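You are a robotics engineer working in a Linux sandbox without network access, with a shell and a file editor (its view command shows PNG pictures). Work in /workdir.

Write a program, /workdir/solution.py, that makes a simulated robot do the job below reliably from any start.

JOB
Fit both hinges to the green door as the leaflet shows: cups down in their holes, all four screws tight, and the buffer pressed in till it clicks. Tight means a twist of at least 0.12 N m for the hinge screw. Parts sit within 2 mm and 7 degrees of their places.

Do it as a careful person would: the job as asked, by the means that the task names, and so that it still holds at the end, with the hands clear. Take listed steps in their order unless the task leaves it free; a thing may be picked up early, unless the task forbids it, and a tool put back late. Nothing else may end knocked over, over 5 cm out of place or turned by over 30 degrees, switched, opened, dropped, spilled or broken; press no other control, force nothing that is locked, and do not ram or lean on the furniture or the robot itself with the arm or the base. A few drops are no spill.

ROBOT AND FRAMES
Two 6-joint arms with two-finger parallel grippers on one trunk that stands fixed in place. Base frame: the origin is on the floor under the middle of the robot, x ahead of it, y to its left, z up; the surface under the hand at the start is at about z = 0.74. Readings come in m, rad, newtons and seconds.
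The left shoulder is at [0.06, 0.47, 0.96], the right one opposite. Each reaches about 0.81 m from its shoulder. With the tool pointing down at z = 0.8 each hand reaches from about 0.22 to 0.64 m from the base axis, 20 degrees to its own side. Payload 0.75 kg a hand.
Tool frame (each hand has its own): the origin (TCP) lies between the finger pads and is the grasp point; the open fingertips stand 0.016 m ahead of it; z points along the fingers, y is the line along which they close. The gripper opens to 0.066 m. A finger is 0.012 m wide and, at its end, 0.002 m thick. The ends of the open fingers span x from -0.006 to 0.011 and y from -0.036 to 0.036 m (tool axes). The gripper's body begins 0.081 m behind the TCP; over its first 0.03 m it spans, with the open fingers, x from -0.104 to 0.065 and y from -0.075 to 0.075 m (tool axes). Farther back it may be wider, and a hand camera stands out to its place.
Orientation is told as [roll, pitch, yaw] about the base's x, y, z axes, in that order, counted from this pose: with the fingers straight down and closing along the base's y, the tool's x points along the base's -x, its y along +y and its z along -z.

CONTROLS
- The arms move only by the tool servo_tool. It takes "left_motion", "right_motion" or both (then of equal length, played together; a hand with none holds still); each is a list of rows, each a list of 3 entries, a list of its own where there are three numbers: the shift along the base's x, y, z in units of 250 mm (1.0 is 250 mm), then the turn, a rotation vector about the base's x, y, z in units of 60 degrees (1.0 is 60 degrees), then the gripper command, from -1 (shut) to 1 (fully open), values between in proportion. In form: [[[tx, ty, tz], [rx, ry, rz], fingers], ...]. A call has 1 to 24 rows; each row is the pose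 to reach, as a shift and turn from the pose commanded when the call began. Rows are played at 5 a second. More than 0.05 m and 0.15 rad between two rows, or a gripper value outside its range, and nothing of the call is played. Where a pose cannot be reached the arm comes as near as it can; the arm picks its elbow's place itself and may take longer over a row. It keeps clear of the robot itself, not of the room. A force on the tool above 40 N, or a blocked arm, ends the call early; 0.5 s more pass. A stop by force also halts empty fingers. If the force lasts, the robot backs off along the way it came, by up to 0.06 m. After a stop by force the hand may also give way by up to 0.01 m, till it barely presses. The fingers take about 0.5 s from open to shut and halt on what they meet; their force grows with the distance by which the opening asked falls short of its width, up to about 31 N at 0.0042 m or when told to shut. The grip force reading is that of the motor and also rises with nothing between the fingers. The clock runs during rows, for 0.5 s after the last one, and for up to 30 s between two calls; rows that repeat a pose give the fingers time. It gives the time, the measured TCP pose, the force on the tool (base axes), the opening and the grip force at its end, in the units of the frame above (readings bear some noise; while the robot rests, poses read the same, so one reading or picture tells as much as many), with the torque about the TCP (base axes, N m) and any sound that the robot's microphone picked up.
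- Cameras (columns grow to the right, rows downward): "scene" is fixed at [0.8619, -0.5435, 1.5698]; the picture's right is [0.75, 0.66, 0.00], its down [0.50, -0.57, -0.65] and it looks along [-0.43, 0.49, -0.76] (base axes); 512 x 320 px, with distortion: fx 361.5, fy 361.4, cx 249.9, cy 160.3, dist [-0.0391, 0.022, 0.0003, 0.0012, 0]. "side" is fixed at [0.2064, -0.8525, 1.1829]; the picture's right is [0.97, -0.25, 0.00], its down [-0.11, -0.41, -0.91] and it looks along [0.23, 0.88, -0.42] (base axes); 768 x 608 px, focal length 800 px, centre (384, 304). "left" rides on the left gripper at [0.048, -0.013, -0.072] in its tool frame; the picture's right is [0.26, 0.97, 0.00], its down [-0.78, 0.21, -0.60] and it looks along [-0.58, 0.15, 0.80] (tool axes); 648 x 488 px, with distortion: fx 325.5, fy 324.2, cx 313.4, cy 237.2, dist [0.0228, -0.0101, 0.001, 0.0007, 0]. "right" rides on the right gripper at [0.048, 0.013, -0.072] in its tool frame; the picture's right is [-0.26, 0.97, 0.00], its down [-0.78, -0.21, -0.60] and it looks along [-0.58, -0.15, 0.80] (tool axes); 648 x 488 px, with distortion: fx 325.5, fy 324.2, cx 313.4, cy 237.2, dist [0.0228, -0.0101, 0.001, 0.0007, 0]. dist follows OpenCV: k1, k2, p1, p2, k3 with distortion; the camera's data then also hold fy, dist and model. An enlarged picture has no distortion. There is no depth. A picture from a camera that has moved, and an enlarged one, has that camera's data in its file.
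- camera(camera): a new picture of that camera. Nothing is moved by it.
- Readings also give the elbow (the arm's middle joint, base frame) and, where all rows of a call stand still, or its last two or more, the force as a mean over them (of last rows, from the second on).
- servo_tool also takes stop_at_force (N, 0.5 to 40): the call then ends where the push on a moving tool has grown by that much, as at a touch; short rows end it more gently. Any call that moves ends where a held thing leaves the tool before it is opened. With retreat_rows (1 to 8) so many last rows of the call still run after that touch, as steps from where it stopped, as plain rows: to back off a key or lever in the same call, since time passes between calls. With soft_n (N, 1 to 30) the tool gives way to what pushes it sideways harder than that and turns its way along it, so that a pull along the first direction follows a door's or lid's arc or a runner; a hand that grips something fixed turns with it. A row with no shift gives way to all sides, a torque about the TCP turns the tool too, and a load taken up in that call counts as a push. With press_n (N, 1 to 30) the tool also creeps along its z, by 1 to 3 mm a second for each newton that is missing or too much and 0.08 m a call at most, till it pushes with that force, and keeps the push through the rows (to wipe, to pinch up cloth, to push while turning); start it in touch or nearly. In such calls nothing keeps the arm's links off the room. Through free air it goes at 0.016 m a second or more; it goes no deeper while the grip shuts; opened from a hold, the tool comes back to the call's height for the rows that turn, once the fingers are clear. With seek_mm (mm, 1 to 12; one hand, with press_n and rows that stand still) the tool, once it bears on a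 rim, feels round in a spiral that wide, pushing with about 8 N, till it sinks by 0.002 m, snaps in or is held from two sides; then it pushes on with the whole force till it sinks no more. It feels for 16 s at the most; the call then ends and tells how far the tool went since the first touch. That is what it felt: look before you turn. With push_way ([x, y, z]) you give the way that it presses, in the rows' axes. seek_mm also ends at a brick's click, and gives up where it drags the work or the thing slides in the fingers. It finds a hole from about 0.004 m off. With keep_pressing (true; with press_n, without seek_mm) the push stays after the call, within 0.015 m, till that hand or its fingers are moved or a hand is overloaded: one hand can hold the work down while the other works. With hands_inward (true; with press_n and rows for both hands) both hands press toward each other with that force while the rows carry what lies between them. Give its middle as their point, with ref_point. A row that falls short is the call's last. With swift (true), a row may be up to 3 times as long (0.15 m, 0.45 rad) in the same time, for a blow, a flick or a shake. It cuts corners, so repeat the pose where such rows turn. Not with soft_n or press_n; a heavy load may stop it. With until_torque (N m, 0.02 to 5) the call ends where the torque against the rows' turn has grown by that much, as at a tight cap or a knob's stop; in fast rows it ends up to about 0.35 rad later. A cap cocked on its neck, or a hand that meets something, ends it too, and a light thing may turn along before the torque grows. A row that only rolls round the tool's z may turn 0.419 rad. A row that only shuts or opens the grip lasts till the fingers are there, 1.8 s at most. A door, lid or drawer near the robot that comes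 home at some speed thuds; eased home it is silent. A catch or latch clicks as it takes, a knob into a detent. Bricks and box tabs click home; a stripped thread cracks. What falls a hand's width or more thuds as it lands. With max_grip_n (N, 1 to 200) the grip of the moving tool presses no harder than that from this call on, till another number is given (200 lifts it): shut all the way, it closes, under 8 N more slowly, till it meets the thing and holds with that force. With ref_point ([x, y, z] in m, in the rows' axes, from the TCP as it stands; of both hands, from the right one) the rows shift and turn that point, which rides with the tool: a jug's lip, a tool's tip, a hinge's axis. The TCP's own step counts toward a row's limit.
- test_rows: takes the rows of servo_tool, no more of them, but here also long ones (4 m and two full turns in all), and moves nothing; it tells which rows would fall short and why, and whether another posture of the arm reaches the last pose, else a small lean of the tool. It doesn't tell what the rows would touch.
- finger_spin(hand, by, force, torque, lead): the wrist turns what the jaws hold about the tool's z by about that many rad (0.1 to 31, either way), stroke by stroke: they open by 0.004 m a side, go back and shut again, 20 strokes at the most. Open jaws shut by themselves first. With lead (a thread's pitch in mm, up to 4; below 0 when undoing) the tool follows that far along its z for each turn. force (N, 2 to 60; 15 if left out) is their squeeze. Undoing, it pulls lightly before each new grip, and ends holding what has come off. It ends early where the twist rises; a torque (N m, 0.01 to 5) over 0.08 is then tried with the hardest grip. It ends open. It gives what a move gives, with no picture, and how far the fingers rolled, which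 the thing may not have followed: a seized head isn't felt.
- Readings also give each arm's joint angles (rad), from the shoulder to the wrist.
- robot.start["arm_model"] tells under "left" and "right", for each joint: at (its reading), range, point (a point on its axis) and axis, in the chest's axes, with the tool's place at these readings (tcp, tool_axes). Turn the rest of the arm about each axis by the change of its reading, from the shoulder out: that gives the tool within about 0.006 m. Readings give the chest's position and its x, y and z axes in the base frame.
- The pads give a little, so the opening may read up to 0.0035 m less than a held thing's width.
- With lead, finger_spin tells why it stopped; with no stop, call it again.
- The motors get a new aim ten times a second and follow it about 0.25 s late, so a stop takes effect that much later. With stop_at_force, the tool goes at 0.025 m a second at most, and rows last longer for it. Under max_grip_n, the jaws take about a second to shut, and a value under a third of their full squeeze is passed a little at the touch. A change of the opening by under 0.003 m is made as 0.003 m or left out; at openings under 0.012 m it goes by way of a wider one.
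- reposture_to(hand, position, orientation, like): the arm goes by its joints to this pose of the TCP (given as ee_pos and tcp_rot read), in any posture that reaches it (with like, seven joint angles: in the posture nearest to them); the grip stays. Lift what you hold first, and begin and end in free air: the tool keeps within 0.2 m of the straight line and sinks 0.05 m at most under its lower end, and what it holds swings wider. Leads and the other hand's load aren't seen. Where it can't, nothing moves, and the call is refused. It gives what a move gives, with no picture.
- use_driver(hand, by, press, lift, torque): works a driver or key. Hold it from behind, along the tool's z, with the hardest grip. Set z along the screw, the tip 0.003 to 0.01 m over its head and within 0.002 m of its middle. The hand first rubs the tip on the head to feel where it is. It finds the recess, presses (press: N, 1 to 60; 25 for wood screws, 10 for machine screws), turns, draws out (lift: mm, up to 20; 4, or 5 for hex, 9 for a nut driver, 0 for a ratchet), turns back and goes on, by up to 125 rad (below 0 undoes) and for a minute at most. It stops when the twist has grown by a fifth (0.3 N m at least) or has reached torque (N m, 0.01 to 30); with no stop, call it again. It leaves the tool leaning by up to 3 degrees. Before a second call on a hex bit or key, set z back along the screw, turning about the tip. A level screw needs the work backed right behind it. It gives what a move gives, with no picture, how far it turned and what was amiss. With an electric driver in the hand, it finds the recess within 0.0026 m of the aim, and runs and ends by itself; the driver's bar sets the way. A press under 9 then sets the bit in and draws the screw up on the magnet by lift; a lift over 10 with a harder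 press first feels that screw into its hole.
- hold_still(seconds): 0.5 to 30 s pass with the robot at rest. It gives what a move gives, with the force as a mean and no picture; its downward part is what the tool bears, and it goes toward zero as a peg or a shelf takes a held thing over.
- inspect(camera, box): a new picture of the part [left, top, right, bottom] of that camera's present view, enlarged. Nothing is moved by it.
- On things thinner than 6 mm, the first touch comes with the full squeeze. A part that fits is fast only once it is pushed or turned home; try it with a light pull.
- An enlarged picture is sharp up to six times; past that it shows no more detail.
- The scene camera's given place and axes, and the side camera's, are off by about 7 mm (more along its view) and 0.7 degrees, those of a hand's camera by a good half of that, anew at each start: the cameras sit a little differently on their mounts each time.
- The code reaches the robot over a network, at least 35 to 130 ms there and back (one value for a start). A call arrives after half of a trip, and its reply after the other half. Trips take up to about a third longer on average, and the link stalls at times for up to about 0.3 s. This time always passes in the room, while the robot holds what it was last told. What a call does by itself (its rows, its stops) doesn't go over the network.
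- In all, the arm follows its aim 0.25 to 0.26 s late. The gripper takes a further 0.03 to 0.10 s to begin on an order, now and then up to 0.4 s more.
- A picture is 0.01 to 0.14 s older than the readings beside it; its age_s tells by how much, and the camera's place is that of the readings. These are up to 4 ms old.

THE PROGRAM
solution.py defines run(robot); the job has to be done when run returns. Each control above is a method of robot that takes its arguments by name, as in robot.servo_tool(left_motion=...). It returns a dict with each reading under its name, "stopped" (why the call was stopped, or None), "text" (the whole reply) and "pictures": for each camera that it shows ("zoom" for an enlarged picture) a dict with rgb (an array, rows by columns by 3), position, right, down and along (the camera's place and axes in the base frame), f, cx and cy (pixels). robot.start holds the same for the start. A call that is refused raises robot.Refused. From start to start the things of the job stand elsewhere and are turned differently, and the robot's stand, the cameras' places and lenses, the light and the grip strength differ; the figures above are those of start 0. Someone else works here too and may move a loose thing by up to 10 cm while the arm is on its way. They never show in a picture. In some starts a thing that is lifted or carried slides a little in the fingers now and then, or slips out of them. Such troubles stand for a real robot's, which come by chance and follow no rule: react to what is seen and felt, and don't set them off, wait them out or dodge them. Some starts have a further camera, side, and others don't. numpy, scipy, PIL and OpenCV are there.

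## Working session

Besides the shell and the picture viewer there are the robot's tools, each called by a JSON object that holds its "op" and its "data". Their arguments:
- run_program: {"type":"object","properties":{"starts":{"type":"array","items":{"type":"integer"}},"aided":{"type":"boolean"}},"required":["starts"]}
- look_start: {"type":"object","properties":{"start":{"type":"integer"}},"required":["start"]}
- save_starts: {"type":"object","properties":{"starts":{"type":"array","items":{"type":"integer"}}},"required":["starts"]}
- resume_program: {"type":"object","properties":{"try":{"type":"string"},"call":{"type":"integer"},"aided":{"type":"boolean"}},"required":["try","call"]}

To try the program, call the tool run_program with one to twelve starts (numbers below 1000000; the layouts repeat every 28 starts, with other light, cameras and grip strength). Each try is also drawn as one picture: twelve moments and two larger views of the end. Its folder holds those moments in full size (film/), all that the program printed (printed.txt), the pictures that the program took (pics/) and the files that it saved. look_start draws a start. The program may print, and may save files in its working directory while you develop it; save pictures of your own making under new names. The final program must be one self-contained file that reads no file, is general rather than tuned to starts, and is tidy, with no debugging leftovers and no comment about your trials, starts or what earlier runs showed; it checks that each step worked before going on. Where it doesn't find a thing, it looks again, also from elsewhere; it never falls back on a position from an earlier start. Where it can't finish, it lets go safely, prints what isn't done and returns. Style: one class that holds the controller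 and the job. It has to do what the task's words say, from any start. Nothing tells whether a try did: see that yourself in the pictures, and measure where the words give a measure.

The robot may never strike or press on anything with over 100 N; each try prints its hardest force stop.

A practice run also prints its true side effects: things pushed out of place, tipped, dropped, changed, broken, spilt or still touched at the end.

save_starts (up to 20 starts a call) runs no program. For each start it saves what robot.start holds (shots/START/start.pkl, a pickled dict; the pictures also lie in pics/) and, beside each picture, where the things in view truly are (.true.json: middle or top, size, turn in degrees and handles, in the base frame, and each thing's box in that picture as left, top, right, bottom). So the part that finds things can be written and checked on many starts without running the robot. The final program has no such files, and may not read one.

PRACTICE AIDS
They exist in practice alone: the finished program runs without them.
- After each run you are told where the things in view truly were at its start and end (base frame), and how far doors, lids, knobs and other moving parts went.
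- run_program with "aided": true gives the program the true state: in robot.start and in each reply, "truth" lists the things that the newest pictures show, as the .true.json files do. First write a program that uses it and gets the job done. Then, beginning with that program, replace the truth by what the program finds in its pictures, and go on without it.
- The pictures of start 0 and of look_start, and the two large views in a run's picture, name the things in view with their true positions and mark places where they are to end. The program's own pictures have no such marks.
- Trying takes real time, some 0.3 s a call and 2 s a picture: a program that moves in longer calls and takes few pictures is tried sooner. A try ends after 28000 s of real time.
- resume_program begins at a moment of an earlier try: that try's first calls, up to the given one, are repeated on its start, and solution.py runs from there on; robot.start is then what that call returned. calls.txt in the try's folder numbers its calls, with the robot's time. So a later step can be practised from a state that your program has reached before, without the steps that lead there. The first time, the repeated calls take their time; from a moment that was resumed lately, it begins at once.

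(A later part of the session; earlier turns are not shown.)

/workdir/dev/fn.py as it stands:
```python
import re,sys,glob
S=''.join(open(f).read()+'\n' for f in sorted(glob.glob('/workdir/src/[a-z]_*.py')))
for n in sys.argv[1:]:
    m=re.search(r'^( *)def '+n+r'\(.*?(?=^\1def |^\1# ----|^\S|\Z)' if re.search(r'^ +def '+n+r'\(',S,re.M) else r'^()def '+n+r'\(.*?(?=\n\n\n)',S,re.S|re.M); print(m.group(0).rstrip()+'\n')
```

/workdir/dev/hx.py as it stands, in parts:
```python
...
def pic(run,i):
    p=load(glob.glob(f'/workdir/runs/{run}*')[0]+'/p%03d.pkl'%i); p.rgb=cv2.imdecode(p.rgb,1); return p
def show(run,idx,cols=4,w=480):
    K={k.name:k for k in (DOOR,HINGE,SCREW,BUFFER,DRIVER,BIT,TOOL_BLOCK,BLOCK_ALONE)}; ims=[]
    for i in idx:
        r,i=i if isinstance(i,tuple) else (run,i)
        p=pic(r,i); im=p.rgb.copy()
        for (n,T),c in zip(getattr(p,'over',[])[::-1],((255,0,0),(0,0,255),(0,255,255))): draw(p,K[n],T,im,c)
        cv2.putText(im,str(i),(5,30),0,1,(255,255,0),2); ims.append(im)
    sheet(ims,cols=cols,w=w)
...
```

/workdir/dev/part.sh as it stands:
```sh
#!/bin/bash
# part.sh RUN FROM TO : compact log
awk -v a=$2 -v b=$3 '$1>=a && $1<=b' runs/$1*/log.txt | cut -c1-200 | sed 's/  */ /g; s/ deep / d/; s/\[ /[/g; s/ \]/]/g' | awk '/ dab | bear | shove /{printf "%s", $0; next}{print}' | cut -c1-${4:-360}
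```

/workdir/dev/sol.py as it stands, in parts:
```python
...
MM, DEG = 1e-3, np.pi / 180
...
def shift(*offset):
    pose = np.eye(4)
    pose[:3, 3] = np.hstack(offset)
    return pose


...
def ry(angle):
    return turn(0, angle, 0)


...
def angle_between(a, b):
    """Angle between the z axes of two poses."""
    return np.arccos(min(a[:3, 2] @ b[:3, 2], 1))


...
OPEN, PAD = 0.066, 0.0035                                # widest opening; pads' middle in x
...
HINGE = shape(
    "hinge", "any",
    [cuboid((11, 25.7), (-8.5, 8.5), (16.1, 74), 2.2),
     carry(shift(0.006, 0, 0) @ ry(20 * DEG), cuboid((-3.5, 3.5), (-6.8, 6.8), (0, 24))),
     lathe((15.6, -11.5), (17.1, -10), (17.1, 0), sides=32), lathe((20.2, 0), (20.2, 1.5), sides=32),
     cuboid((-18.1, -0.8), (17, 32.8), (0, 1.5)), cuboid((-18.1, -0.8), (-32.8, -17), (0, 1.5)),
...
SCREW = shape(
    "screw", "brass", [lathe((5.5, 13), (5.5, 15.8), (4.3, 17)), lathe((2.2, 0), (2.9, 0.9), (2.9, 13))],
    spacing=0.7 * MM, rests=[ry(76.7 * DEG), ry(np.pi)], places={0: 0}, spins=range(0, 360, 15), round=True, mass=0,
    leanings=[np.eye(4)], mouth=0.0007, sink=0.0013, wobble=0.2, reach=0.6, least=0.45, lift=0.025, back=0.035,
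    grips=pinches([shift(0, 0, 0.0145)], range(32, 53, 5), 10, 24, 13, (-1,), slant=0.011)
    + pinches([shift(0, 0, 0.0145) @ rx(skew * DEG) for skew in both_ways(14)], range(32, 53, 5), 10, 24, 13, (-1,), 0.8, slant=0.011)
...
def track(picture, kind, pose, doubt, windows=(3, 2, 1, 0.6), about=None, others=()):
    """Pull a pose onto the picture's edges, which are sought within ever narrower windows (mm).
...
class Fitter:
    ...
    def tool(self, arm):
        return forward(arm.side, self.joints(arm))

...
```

```bash
cd /workdir && dev/part.sh 058_start94 395 470 230; python dev/fn.py examine confirm best_fit suspects
```

```text
395 shut w 9.5
397 hold True 0.70 w 9.5 [-2.6 -3.3 1.3] [-0.4 0.2 1.4] pic 87
400 hold True 0.69 w 9.5 [-2.4 -4. 1.2] [-0.3 0.3 1.5] pic 88
401 door True 0.72 [406. 101.6] -0.26 hinge -1.8 [-2.0, 0.0] pic 89
403 dab [0.6 -0.5 -1.3] d0 404 dab [-1.3 -1.2 -0.1] d0 405 dab [-0.5 1.9 1.1] d0.003 406 hold True 0.74 w 9.5 [-2.5 -5.1 1.4] [-0.3 0.3 1.5] pic 90
406 door True 0.83 [404.5 101.3] -0.76 hinge -2.4 [-2.0, 0.0] pic 90
406 tip [-18.5 4. -0.] ([0.478, 0.193, 0.767], 4)
407 dab [-0.7 1.9 -1.2] d0 408 dab [2.5 -1.6 2.2] d0 409 hold True 0.66 w 9.5 [-2.5 -5.6 1.4] [-0.3 0.3 1.6] pic 91
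409 door True 0.73 [404.6 102.1] -1.08 hinge -2.0 [-2.0, 0.0] pic 91
409 tip [2.4 -1.1 7.2] ([0.499, 0.189, 0.774], 6)
410 dab [-0.1 -1.5 0.4] d0.0013 411 hold True 0.62 w 9.5 [-8.4 -3.3 4.] [-0.6 0.6 0.7] pic 92
411 door True 0.73 [404.2 102.9] -1.49 hinge -1.2 [-1.0, 0.0] pic 92
411 tip [-2.8 -0.5 1.8] ([0.496, 0.189, 0.768], 11)
412 dab [-0.3 -1.1 1.1] d0 413 dab [0.5 1.5 -0.9] d0 414 hold True 0.73 w 9.5 [-9.5 -3.5 4.9] [-0.6 0.6 0.7] pic 93
414 door True 0.80 [403.4 103.5] -1.45 hinge -1.9 [-3.0, 0.0] pic 93
414 tip [1.5 1.4 4.5] ([0.498, 0.192, 0.771], 6)
415 dab [-0.8 -1.8 -1.7] d0.0013 416 hold True 0.48 w 9.5 [-9.1 -4.5 4.6] [2.3 1.1 2.4] pic 94
416 door True 0.86 [402.6 104.5] -1.63 hinge -2.4 [-3.0, 0.0] pic 94
416 tip [-1.3 -3.4 -4.3] ([0.495, 0.19, 0.772], 106)
420 door True 0.69 [405.2 103.] -0.14 hinge -2.3 [-3.0, 0.0] pic 95
420 stands False 0.20 [-1. -3.] [-0.3 0.1 -0.] ([0.496, 0.197, 0.764], 78) pic 95
420 STEP see whether a screw is in its hole look_again t=930 real=986
423 door True 0.73 [405.4 102.7] -0.08 hinge -2.6 [-3.0, 0.0] pic 96
423 stands False 0.14 [-0.4 -2.7] [-0.4 0.1 -0.1] ([0.496, 0.197, 0.764], 78) pic 96
425 door True 0.71 [405.6 102.9] -0.09 hinge -2.6 [-3.0, 0.0] pic 97
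425 stands False 0.18 [-0.3 -2.7] [-0.4 0.1 -0.1] ([0.496, 0.197, 0.764], 78) pic 97
425 STEP set screw 3 stand t=939 real=996
427 examine screw [501. 191. 761.] True 0.76
427 grip screw left fine z [0.53 0.21 -0.82] x [-0.8 0.1 -0.5] q [0.9 1. 1.1 -0.7 1.4 -0.9]
432 refine screw True 0.79 moved 1 axis 3 spin -1 pic 99
434 dab [0.6 -1.5 -0.9] d0 435 dab [-0.3 1.3 0.7] d0 436 dab [2.1 -1.6 2.3] d0.002 437 dab [0.3 0. 2.2] d0.002 438 shut w 0.0
440 grip screw left fine z [0.6 0. -0.8] x [-0.8 0. -0.6] q [0.8 1.1 0.8 -0.6 1.6 -1.]
442 refine screw False 0.12 moved 0 axis 0 spin 0 pic 100
446 examine screw [503. 196. 761.] False 0.18
448 examine screw [555. 235. 743.] False 0.21
449 examine screw [555. 195. 743.] False 0.26
450 examine screw [580. 190. 743.] False 0.24
453 examine screw [550. 190. 743.] False 0.27
454 examine screw [550. 230. 743.] False 0.23
455 examine screw [550. 115. 743.] False 0.18
458 examine screw [305. 105. 761.] True 0.69
460 examine screw [302. 100. 762.] False 0.27
461 examine screw [550. 140. 743.] False 0.00
462 examine screw [580. 160. 743.] False 0.00
465 examine screw [280. 315. 743.] False 0.24
466 examine screw [410. 310. 743.] False 0.00
467 examine screw [345. 340. 743.] False 0.00
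470 examine screw [505. 405. 750.] False 0.29
    def examine(self, arm, thing, point, picture=None):
        """Look closely round a point for a thing, resting in a usual way or leaning on something."""
        kind, (score, pose) = thing.kind, (0, None)
        reach = 0.012 + kind.size / 4
        picture = picture or self.picture(arm, point, kind.size + 2 * reach)
        known = [carry(other.pose, kind.middle) for other in self.things if other.kind is kind and other is not thing]
        for group in (kind.rests, kind.leanings, kind.rests):
            poses = [resting(kind, rz(angle) @ attitude, *point[:2], self.level(point[:2], -kind.size / 9))
                     for attitude in group for angle in circle(36)]
            poses = [pose for pose in (sweep(picture, kind, poses, reach, 12) if poses and score < 0.6 else ())
                     if all(norm(carry(pose, kind.middle) - middle) > kind.size / 3 for middle in known)]
            if poses:
                score, pose = max((score, pose), self.best_fit(picture, thing, poses, 2.0), key=lambda fit: fit[0])
            if score > 0.3:
                point = carry(pose, kind.middle)
        if kind is BUFFER and pose is not None:           # corners of white paper look much like it
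            paper = coloured(picture, "white") * (1 - coloured(picture, "green"))
            score *= sample(paper, project(picture, carry(pose, kind.middle) + lathe((18, 0)))).mean() < 0.35
        thing.score = score
        if score > kind.least:
            thing.pose = pose
        return score > kind.least

    def confirm(self, thing, sure=0.55):
        """Take a second look, from another side, at a thing that fitted only fairly."""
        middle = carry(thing.pose, thing.kind.middle)
        thing.lost = not self.on_table(middle) or thing.score < sure and not (
            self.examine(self.look_from_above(middle, (25, 10, 40), chance=1.0, but=thing), thing, middle)
            and norm(carry(thing.pose, thing.kind.middle) - middle) < 0.008)
        return not thing.lost

    def best_fit(self, picture, thing, poses, loose=1.0):
        """The best fit to a picture from some first guesses, as a score and a pose.

        A usual way of resting is preferred, and a pose that floats or sinks counts for less.
        """
        kind = thing.kind
        windows = np.array([3, 2, 1.3, 0.8, 0.6]) * kind.reach

        def fits(poses, tilt, height):
            doubt = np.r_[tilt, tilt, 0.15, 0.005, 0.005, height] * loose
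            return [self.follow_edges(picture, thing, kind if loose > 1 else shaded(kind), pose, doubt, windows) for pose in poses]

        def merit(fit):
            return fit.score * min(fit.share / (0.35 if loose > 1 else 0.1), 1) - min(25 * max(abs(self.gap(kind, fit.pose)) - 0.002, 0), 0.3)

        def rested(poses):
            return [self.ground(picture, kind, pose) for pose in (at_rest(kind, pose) for pose in poses) if pose is not None]

        free = sorted(fits(poses, 0.05, 0.003), key=merit)[-3:]
        seated = fits(rested(poses + [fit.pose for fit in free]), 0.003, 0.0007)
        for _ in range(3 * (kind is HINGE and loose > 1)):
            best = max(free, key=merit).pose
            pivot = shift(best[:3, 3])
            free += fits([self.ground(picture, kind, pivot @ rz(a) @ ry(0.13) @ rz(-a) @ inv(pivot) @ best)
                          for a in circle(6)], 0.05, 0.002)
        return max([(merit(fit), fit.pose) for fit in seated] + [(merit(fit) - 0.08, fit.pose) for fit in free],
                   key=lambda result: result[0])

    def suspects(self, kind, pictures, but=None):
        """Places that look like a thing of this kind and hold nothing known, with their merits."""
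        points = np.dstack([PLAN, self.level(PLAN) + kind.size / 7])
        tall = [planes for thing in self.things if thing.kind is LEAFLET for planes in solids(LEAFLET, thing.pose)]
        pixels = [project(picture, points) for picture in pictures]
        seen = [sample(unhindered(picture), at) * ~hidden(points.reshape(-1, 3), picture.pose[:3, 3], tall).reshape(at.shape[:2])
                for picture, at in zip(pictures, pixels)]
        merit = sum(weight * sample(likeness(picture, kind, self.door.pose), at)
                    for picture, at, weight in zip(pictures, pixels, seen)) / (sum(seen) + 0.3)
        around = np.ones((int(kind.size / CELL / 3) * 2 + 5,) * 2)
        peaks = (merit > 0.05) & (merit == cv2.dilate(merit, around)) & self.on_table(points)
        points, merit = points[peaks], merit[peaks]
        for thing in self.things:
            if thing is not but and not thing.kind.flat:
                for pose, half in thing.kind.boxes:
                    merit *= box_distance(points, thing.pose @ pose, half) > 0.008
        return [(merit[i], points[i]) for i in np.argsort(-merit) if merit[i] > 0]
```

```bash
cd /workdir && python -c "
import sys; sys.path.insert(0,'dev')
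from hx import *
show('058_start94',[93,94,95,99,100,101],3,520)
print([(t['name'],t['centre'],t['tilt'],t['yaw']) for t in pic('058_start94',101).truth])
"
```

```text
Traceback (most recent call last):
  File "<string>", line 5, in <module>
    print([(t['name'],t['centre'],t['tilt'],t['yaw']) for t in pic('058_start94',101).truth])
                                  ~^^^^^^^^
KeyError: 'tilt'
```

View /workdir/tmp/a.png

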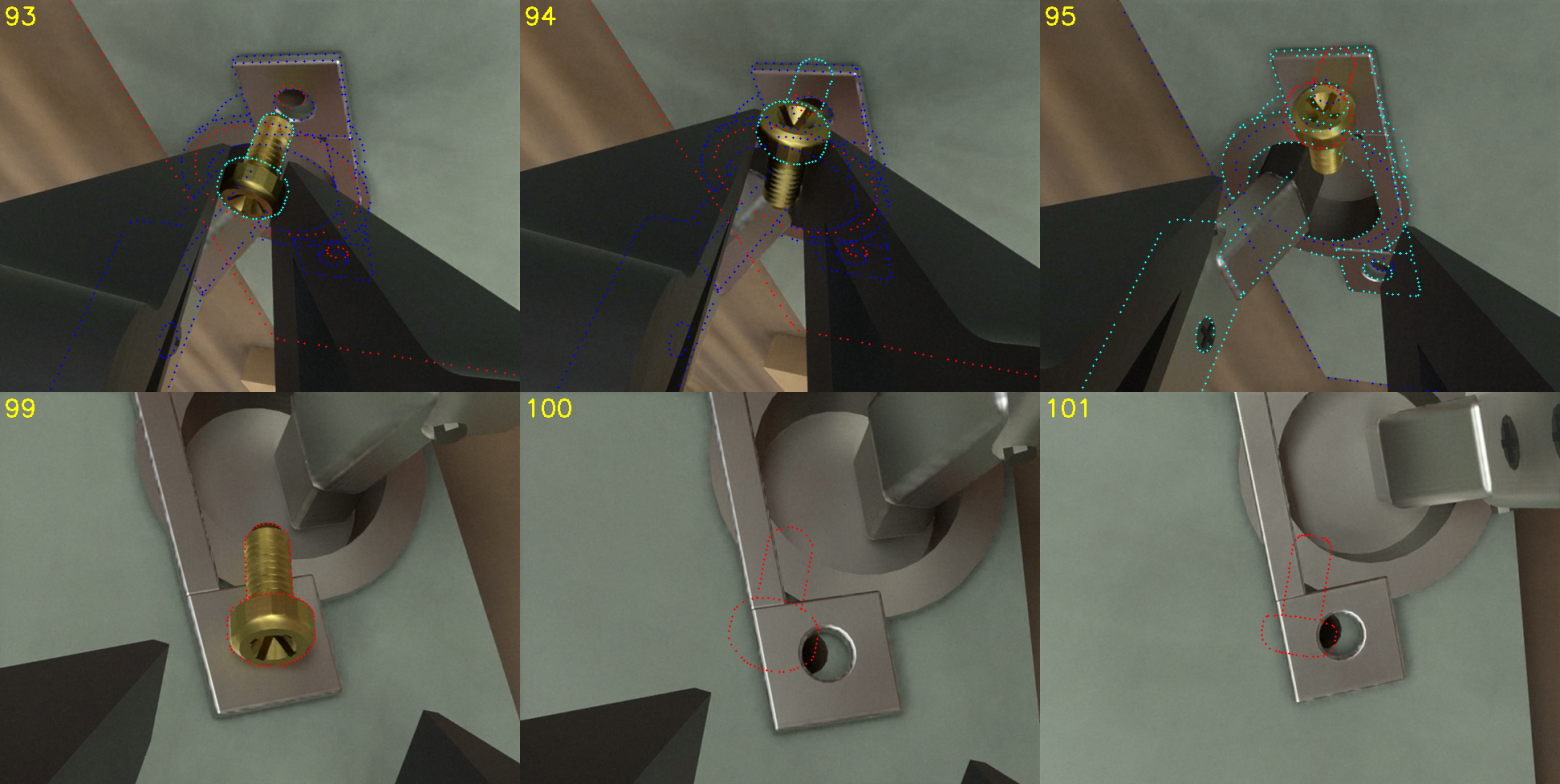

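```bash
cd /workdir && cat > dev/t6.py <<'EOF'
import re,glob,sys,numpy as np
np.set_printoptions(precision=1,suppress=True,linewidth=200)
num=lambda s:np.array(re.findall(r'-?\d+\.?\d*(?:e-?\d+)?',s),float)
dabs=[];ons=[]
for pat in sys.argv[1:]:
  for f in sorted(glob.glob(f'/workdir/runs/{pat}*/log.txt')):
    if '057_start62' in f: continue
    L=open(f).read().split('\n'); step='';prev=None;act=None;hold=None;ph=None
    for l in L:
        if 'STEP' in l: step=l;prev=None;act=None
        if 'set screw' not in step: continue
        if ' dab ' in l: act=('dab',num(l.split('dab')[1].split('deep')[0]),float(l.split('deep')[1].split()[0]))
        if 'press_on' in l: act=('on',float(l.split()[-1]))
        if ' hold ' in l: ph,hold=hold,num(l[l.index('['):l.rindex(']')])
        if 'left the fingers' in l and act and act[0]=='dab' and 0<act[2]<.0015: print(f[14:26],'lost after dab')
        if ' tip [' in l:
            t=num(l.split('tip')[1]); 
            if act and act[0]=='on' and prev is not None: ons.append((f[14:26],prev[:3],t[:3],t[5:7],act[1]))
            if act and act[0]=='dab' and 0<act[2]<.0015 and prev is not None and len(t)>6: dabs.append(np.r_[act[1],t[:3],t[5]*1e3,t[6],np.abs(hold-ph)[:3].max(),np.linalg.norm((hold-ph)[3:]),prev[2]])
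            prev=t;act=None
for o in ons: print(*o)
D=np.array(dabs); print(len(D),'dabs; miss sd',D[:,:3].std(0),'mean',D[:,:3].mean(0))
lat=np.hypot(D[:,0],D[:,1]); cap=(D[:,6]<766.5)&(D[:,7]<2)
jolt=(D[:,8]>8)|(D[:,9]>1.5)|(D[:,7]>25)
for a,b in((0,.7),(.7,1.2),(1.2,1.8),(1.8,2.5),(2.5,9)):
    m=(lat>=a)&(lat<b); print('lat',a,b,m.sum(),'captured %.2f'%cap[m].mean(),'jolt %.2f'%jolt[m].mean(), 'jolt w/o capture %.2f'%(jolt&~cap)[m].mean())
for a,b in((-9,-1),(-1,0),(0,1),(1,2),(2,9)):
    m=(D[:,2]>=a)&(D[:,2]<b); print('z',a,b,m.sum(),'captured %.2f'%cap[m].mean(),'jolt w/o capture %.2f'%(jolt&~cap)[m].mean())
print(D[jolt&~cap])
EOF
python dev/t6.py 053 054 055 056 057 058
```

```text
053_start43/ [ 1.3 -0.4  1.8] [ 0.3  0.3 -0.6] [0.8 0. ] 3.1
053_start44/ [-0.5  0.2  0.7] [-0.1  0.1 -0.3] [0.8 0. ] 2.0
054_start49/ [-1.3  0.6  1.4] [ 1.4  0.6 -1.8] [0.8 0. ] 2.7
054_start49/ [ 0.3 -0.6  1. ] [ 0.7 -0.2 -1.3] [0.8 0. ] 2.3
054_start51/ [-1.2 -0.1  1.5] [-0.8  0.3 -0.7] [0.8 0. ] 2.8
056_start58/ [1.1 0.6 2. ] [ 5.  -1.4  3.2] [ 0.8 27. ] 3.3
056_start76/ [-1.4  0.2  1.3] [-1.   0.5  1.2] [0.8 5. ] 2.6
056_start76/ [ 0.3 -1.4  1.8] [0.6 1.  2. ] [0.8 7. ] 3.1
058_start73/ [ 0.1 -0.4  3. ] [ 0.1 -0.  -0.9] [0.8 0. ] 4.3
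116 dabs; miss sd [1.1 1.  1.1] mean [ 0.2 -0.2  0.1]
lat 0 0.7 44 captured 0.91 jolt 0.32 jolt w/o capture 0.05
lat 0.7 1.2 33 captured 0.67 jolt 0.27 jolt w/o capture 0.03
lat 1.2 1.8 16 captured 0.25 jolt 0.12 jolt w/o capture 0.06
lat 1.8 2.5 10 captured 0.00 jolt 0.20 jolt w/o capture 0.20
lat 2.5 9 13 captured 0.08 jolt 0.31 jolt w/o capture 0.23
z -9 -1 10 captured 0.60 jolt w/o capture 0.40
z -1 0 57 captured 0.96 jolt w/o capture 0.02
z 0 1 19 captured 0.32 jolt w/o capture 0.16
z 1 2 21 captured 0.00 jolt w/o capture 0.05
z 2 9 9 captured 0.00 jolt w/o capture 0.00
[[ -1.3   1.7  -1.4   1.9   1.8  -1.5 766.   14.   11.8   0.7   8.5]
 [  0.2   0.3   0.2  -2.8   0.6   0.3 767.    8.   11.1   0.4   3.6]
 [  3.1  -0.7   1.2  -5.3   0.4   4.8 767.   40.   36.9   1.3   6.7]
 [  0.8   0.5  -0.2   0.3  -0.6   1.  768.    4.    3.5   1.5   4.5]
 [ -1.6  -2.1  -1.2   0.2  -2.9   0.7 769.   45.    4.9   2.3   1.1]
 [ -1.2  -3.4   0.5  -3.9  -0.2   0.8 769.   15.    8.9   2.1   8.1]
 [  0.1   0.3   0.9   4.   -3.7   2.7 769.    4.   12.    1.2   6. ]
 [ -0.9  -1.5  -1.2   0.5  -1.6  -0.6 767.    8.   10.7   0.2   6. ]
 [ -0.8  -1.8  -1.7  -1.3  -3.4  -4.3 772.  106.    1.    3.4   4.5]]
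```

```bash
cd /workdir && dev/part.sh 058_start73 225 345 200 | cut -c1-200; echo; dev/part.sh 058_start94 160 200 260 | grep -v hold
```

```text
225 dab [0.2 0.2 -0.7] d0.003 229 refine hinge True 0.53 moved 1 axis 0 spin -0 pic 50
229 set down
229 grip hinge left fine z [0.71 0. -0.71] x [-0.7 0. -0.7] q [1. 0.8 1.4 -0.8 1.3 -1.]
233 refine hinge True 0.56 moved 2 axis 0 spin 0 pic 51
235 dab [0.4 -0.2 -1.5] d0 236 dab [-0.2 -0.5 -0.2] d0 237 dab [-0.7 -0.8 0.3] d0.0 238 shut w 17.0
240 hold True 0.81 w 17.0 [-0.7 -0.4 0.5] [0.1 0.7 -0.2] pic 52
243 hold False 0.25 w 17.3 [-0.7 -0.4 0.5] [0.1 0.7 -0.2] pic 53
245 door True 0.82 [464.9 87.7] -1.12 pic 54
247 hold False 0.21 w 17.3 [-0.7 -0.4 0.5] [0.1 0.7 -0.2] pic 55
249 dab [1. -1.9 -1.1] d0 250 dab [-0.2 0.5 -2.] d0 251 dab [-0.1 -0.8 0.5] d0 252 dab [1.8 -0.1 -5.2] d0.007 253 press_on 8.0
260 door True 0.99 [464.1 86.1] -0.90 pic 56
260 seated False 0.11 [1.8 0.1 2.2] [0.7 3.5 -2.3] [([0.577, -0.024, 0.789], -90.0, 0), ([0.597, 0.208, 0.758], -93.0, 100), ([0.466, 0.09, 0.749], -90.0, 0)]
260 FAIL the hinge does not sit right | 
261 STEP fit hinge 2 fit_hinge t=685 real=674
263 examine hinge [572. 202. 763.] False 0.36
265 examine hinge [625. 200. 757.] False 0.37
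266 examine hinge [585. 270. 775.] False 0.29
269 examine hinge [625. 200. 757.] False 0.34
270 examine hinge [585. 270. 775.] False 0.28
273 examine hinge [565. 210. 763.] False 0.32
274 examine hinge [410. 395. 757.] False 0.18
277 examine hinge [725. 295. 757.] False 0.24
278 examine hinge [330. 130. 757.] False 0.18
279 examine hinge [330. 395. 757.] False 0.31
282 examine hinge [715. 170. 757.] True 0.51
284 examine hinge [741. 205. 770.] True 0.55
285 examine hinge [600. 60. 757.] False 0.21
286 examine hinge [730. 295. 757.] True 0.39
288 examine hinge [748. 264. 769.] True 0.72
291 examine hinge [585. 415. 757.] False 0.14
294 examine hinge [575. 300. 775.] False 0.27
295 examine hinge [710. 300. 757.] False 0.21
296 examine hinge [335. 475. 757.] False 0.38
301 examine hinge [625. 25. 757.] False 0.21
302 examine hinge [575. -110. 775.] False 0.27
303 examine hinge [680. -75. 757.] True 0.63
305 examine hinge [715. -23. 766.] True 0.44
310 examine hinge [590. 425. 757.] False 0.28
313 examine hinge [475. 305. 775.] False 0.32
314 examine hinge [350. 290. 757.] False 0.28
314 FAIL a hinge is not found again | 
315 STEP fit hinge 2 fit_hinge t=977 real=1106
317 examine hinge [572. 202. 763.] True 0.40
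319 examine hinge [600. 200. 754.] False 0.29
321 examine hinge [625. 195. 757.] True 0.44
323 examine hinge [598. 202. 758.] True 0.49
323 grip hinge left rough z [-1. 0. -0.09] x [0.1 0. -1.] q [0.6 0.7 1.2 -0.2 1. -2.6]
326 refine hinge True 0.55 moved 6 axis 2 spin 2 pic 98
328 dab [-0.4 -0.7 -0.5] d0 329 dab [0.6 -0.2 -1.2] d0 330 dab [-0.3 0.4 2.9] d0.0 331 dab [1. -2. 2.4] d0.0 332 dab [0.8 -1.1 3.] d0.0 333 dab [1.2 -1.1 3.] d0.0 334 dab [0.6 -0.4 3.3] d0.0 335 dab [
338 hold True 0.67 w 17.0 [-0.4 -1.3 1.] [-1.8 0.7 -3.4] ROUGH pic 99
341 hold True 0.69 w 17.0 [-0.9 -2. 0.6] [-1.5 0.8 -3.9] ROUGH pic 100
343 dab [-0.5 1.2 -2.1] d0 344 dab [1.3 -1.5 0.2] d0.003 

160 press_on 8.0
163 dab [-0.4 -0.5 -0.5] d0 164 dab [0.7 -0.7 -2.6] d0.007 165 press_on 8.0
167 dab [1.6 -0.5 -2.5] d0.007 168 press_on 8.0
171 dab [-0.9 2.1 0.4] d0 172 dab [-0.9 0.4 -0.] d0 173 dab [0.5 -0.9 0.4] d0 174 dab [3.1 -2.8 -2.3] d0.007 175 press_on 8.0
177 dab [0.8 -0.6 -1.1] d0.007 178 press_on 8.0
180 dab [0.8 -0.2 -1.8] d0.007 181 press_on 8.0
184 dab [-2.7 3.6 -0.2] d0 185 dab [0.5 -0.7 0.6] d0 186 dab [-0.2 0.1 -0.5] d0 187 dab [2.5 -1.8 -1.2] d0.007 188 press_on 8.0
195 dab [-0.4 0.1 -0.3] d0 196 dab [1.9 -2.4 2.4] d0.003 200 refine hinge True 0.65 moved 5 axis 2 spin 0 pic 50
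200 set down
200 FAIL the cup does not find its hole | 
```

```bash
cd /workdir && dev/part.sh 058_start94 140 170 260 ; python -c "
import sys; sys.path.insert(0,'dev')
from hx import *
show('058_start73',[52,53,55,56,('058_start94',40),('058_start94',42)],3,520)
for r,i in (('058_start73',52),('058_start73',53),('058_start94',40),('058_start94',42)): print([(t['centre'],t.get('tilt'),t['yaw']) for t in pic(r,i).truth if t['name'] in('concealed hinge','wall unit door')])
"
```

```text
140 dab [0.9 0.3 -0.6] d0.0 141 shut w 17.1
143 hold True 0.69 w 17.1 [0.2 -0.2 -0.] [0.7 0.2 -0.7] pic 36
146 hold True 0.88 w 17.1 [0.1 0.5 -0.1] [0.2 0.4 1.] pic 37
148 door True 0.82 [463.5 100.9] -0.35 pic 38
150 hold True 0.88 w 17.1 [0. 0.7 -0.1] [-0. 0.5 1.5] pic 39
152 dab [-0.6 -1.8 -0.] d0 153 dab [0.2 0.5 0.2] d0 154 dab [4.2 -0.3 2.4] d0.007 155 hold True 0.92 w 17.1 [-0.6 0.7 0.4] [1. 0.7 2.5] pic 40
156 dab [-0.3 0.5 -0.] d0.007 157 press_on 8.0
158 hold True 0.59 w 17.1 [-0.7 3.5 0.4] [0.4 0.8 2.4] pic 41
159 dab [-1.1 0.4 -1.3] d0.007 160 press_on 8.0
161 hold True 0.62 w 17.1 [-0.9 8. 0.9] [-0.3 0.8 3.8] pic 42
163 dab [-0.4 -0.5 -0.5] d0 164 dab [0.7 -0.7 -2.6] d0.007 165 press_on 8.0
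166 hold True 0.57 w 17.1 [-0.5 10.9 0.6] [-0.6 0.7 2.8] pic 43
167 dab [1.6 -0.5 -2.5] d0.007 168 press_on 8.0
169 hold True 0.64 w 17.1 [-0.2 14.2 0.7] [-0.7 0.7 1.3] pic 44
[([0.577, -0.024, 0.789], 0, -90.0), ([0.483, 0.203, 0.81], 90, 135.0), ([0.466, 0.09, 0.749], 0, -90.0)]
[([0.577, -0.024, 0.789], 0, -90.0), ([0.621, 0.2, 0.83], 58, -95.0), ([0.466, 0.09, 0.749], 0, -90.0)]
[([0.569, 0.215, 0.801], 1, -90.0), ([0.565, -0.015, 0.789], 0, -91.0), ([0.455, 0.1, 0.749], 0, -90.0)]
[([0.565, 0.215, 0.799], 9, -91.0), ([0.565, -0.015, 0.789], 0, -91.0), ([0.455, 0.1, 0.749], 0, -90.0)]
```

View /workdir/tmp/a.png

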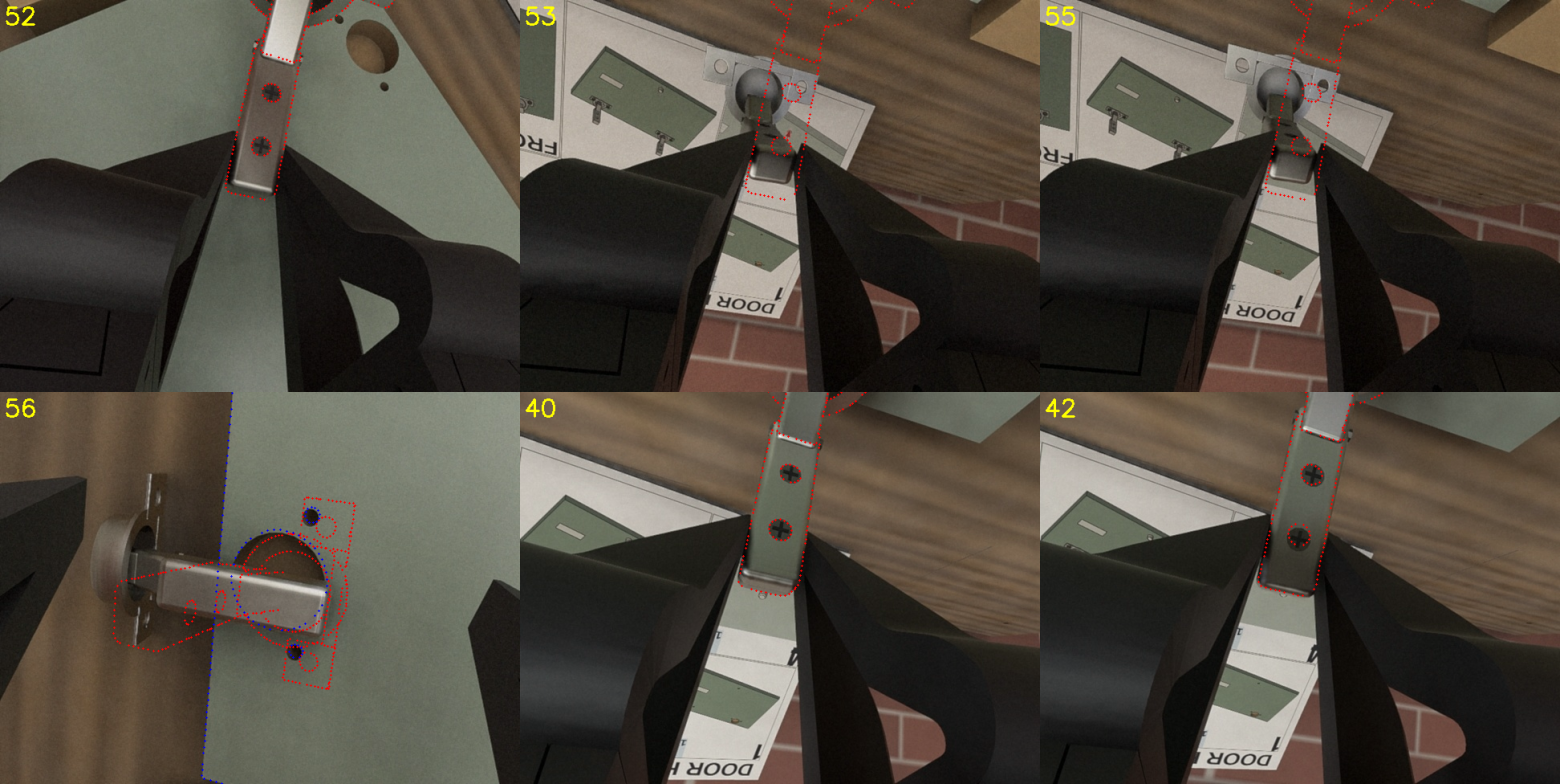

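```bash
cd /workdir && sed -n '/^def revive/,$p' dev/hx.py; cat > tmp/t7.py <<'EOF'
import sys; sys.path.insert(0,'/workdir/dev')
from hx import *
for run,i,kind,pt in (('058_start73',53,HINGE,[PAD,0,.007]),('058_start73',55,HINGE,[PAD,0,.007]),('058_start94',94,SCREW,[PAD,0,.013])):
    p=pic(run,i); pose=[T for n,T in p.over if n==kind.name][0]
    if kind.round: p=Record(**{**vars(p),'blinds':[],'cache':{}})
    about=p.tool@shift(pt)
    doubt = [0.1, 0.1, 0.1, 0.002, 0.0007, 0.001] if kind.round else [0.02, 0.05, 0.02, 0.002, 0.0005, 0.002]
    W=np.array([4, 3, 2, 1.3, 0.8, 0.6]) * kind.reach
    out=[]
    for a in range(-144,145,12):
        f=track(p,kind,about@ry(a*DEG)@inv(about)@pose,doubt,W,about); out.append('%d:%.2f(%.0f)'%(a,f.score,angle_between(f.pose,pose)/DEG))
    print(run,i,*out)
EOF
python tmp/t7.py
```

```text
def revive(run,name='state'):
    S=relink(load(glob.glob(f'/workdir/runs/{run}*')[0]+f'/{name}.pkl'))
    F=offline([[],[]]); F.arms,F.things,F.door,F.driver,F.block,F.unseen=S.arms,S.things,S.door,S.driver,S.block,None
    F.joints=lambda arm:PARKED; return F
058_start73 53 -144:0.07(147) -132:0.15(135) -120:0.10(117) -108:0.12(109) -96:0.24(95) -84:0.27(85) -72:0.13(71) -60:0.22(57) -48:0.14(45) -36:0.13(35) -24:0.08(24) -12:0.12(11) 0:0.12(1) 12:0.15(12) 24:0.11(24) 36:0.16(36) 48:0.18(48) 60:0.27(63) 72:0.37(73) 84:0.36(83) 96:0.38(97) 108:0.52(107) 120:0.25(120) 132:0.14(132) 144:0.20(145)
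058_start73 55 -144:0.16(142) -132:0.13(134) -120:0.15(119) -108:0.10(108) -96:0.35(97) -84:0.27(84) -72:0.08(72) -60:0.25(56) -48:0.18(50) -36:0.10(34) -24:0.09(24) -12:0.06(14) 0:0.12(2) 12:0.25(10) 24:0.34(24) 36:0.30(35) 48:0.14(51) 60:0.23(62) 72:0.31(73) 84:0.37(84) 96:0.30(96) 108:0.41(107) 120:0.39(121) 132:0.28(133) 144:0.43(145)
058_start94 94 -144:0.12(137) -132:0.17(128) -120:0.12(118) -108:0.13(106) -96:0.21(93) -84:0.39(84) -72:0.23(72) -60:0.60(58) -48:0.67(46) -36:0.69(35) -24:0.52(23) -12:0.46(12) 0:0.47(0) 12:0.31(11) 24:0.25(24) 36:0.21(35) 48:0.21(47) 60:0.27(59) 72:0.29(71) 84:0.19(83) 96:0.25(95) 108:0.13(105) 120:0.13(118) 132:0.12(128) 144:0.12(139)
```

```bash
cd /workdir && for f in runs/05[0-8]*/log.txt; do awk -v r=${f:5:12} '/STEP/{s=$3" "$4" "$5} / hold True/{n++} / hold False/{print r, s, $1,$4,$6,$NF}' $f; done; cat runs/05[0-8]*/log.txt | grep -c "hold True"
```

```text
050_start33/ set screw 1 324 0.22 9.7 77
050_start33/ set screw 1 327 0.15 9.7 78
052_start31/ fit hinge 1 245 0.38 9.6 72
052_start31/ fit hinge 1 247 0.36 9.6 73
052_start31/ fit hinge 1 249 0.33 9.6 74
053_start45/ set screw 2 425 0.27 10.2 100
053_start45/ set screw 2 427 0.26 10.2 101
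053_start45/ set screw 2 429 0.22 10.2 102
055_start55/ set screw 4 439 0.23 9.5 104
055_start55/ set screw 4 441 0.35 9.5 105
055_start55/ set screw 4 443 0.26 9.5 106
055_start55/ set screw 4 447 0.13 9.5 107
058_start73/ fit hinge 2 243 0.25 17.3 53
058_start73/ fit hinge 2 247 0.21 17.3 55
058_start97/ set screw 1 407 0.37 9.6 96
2399
```

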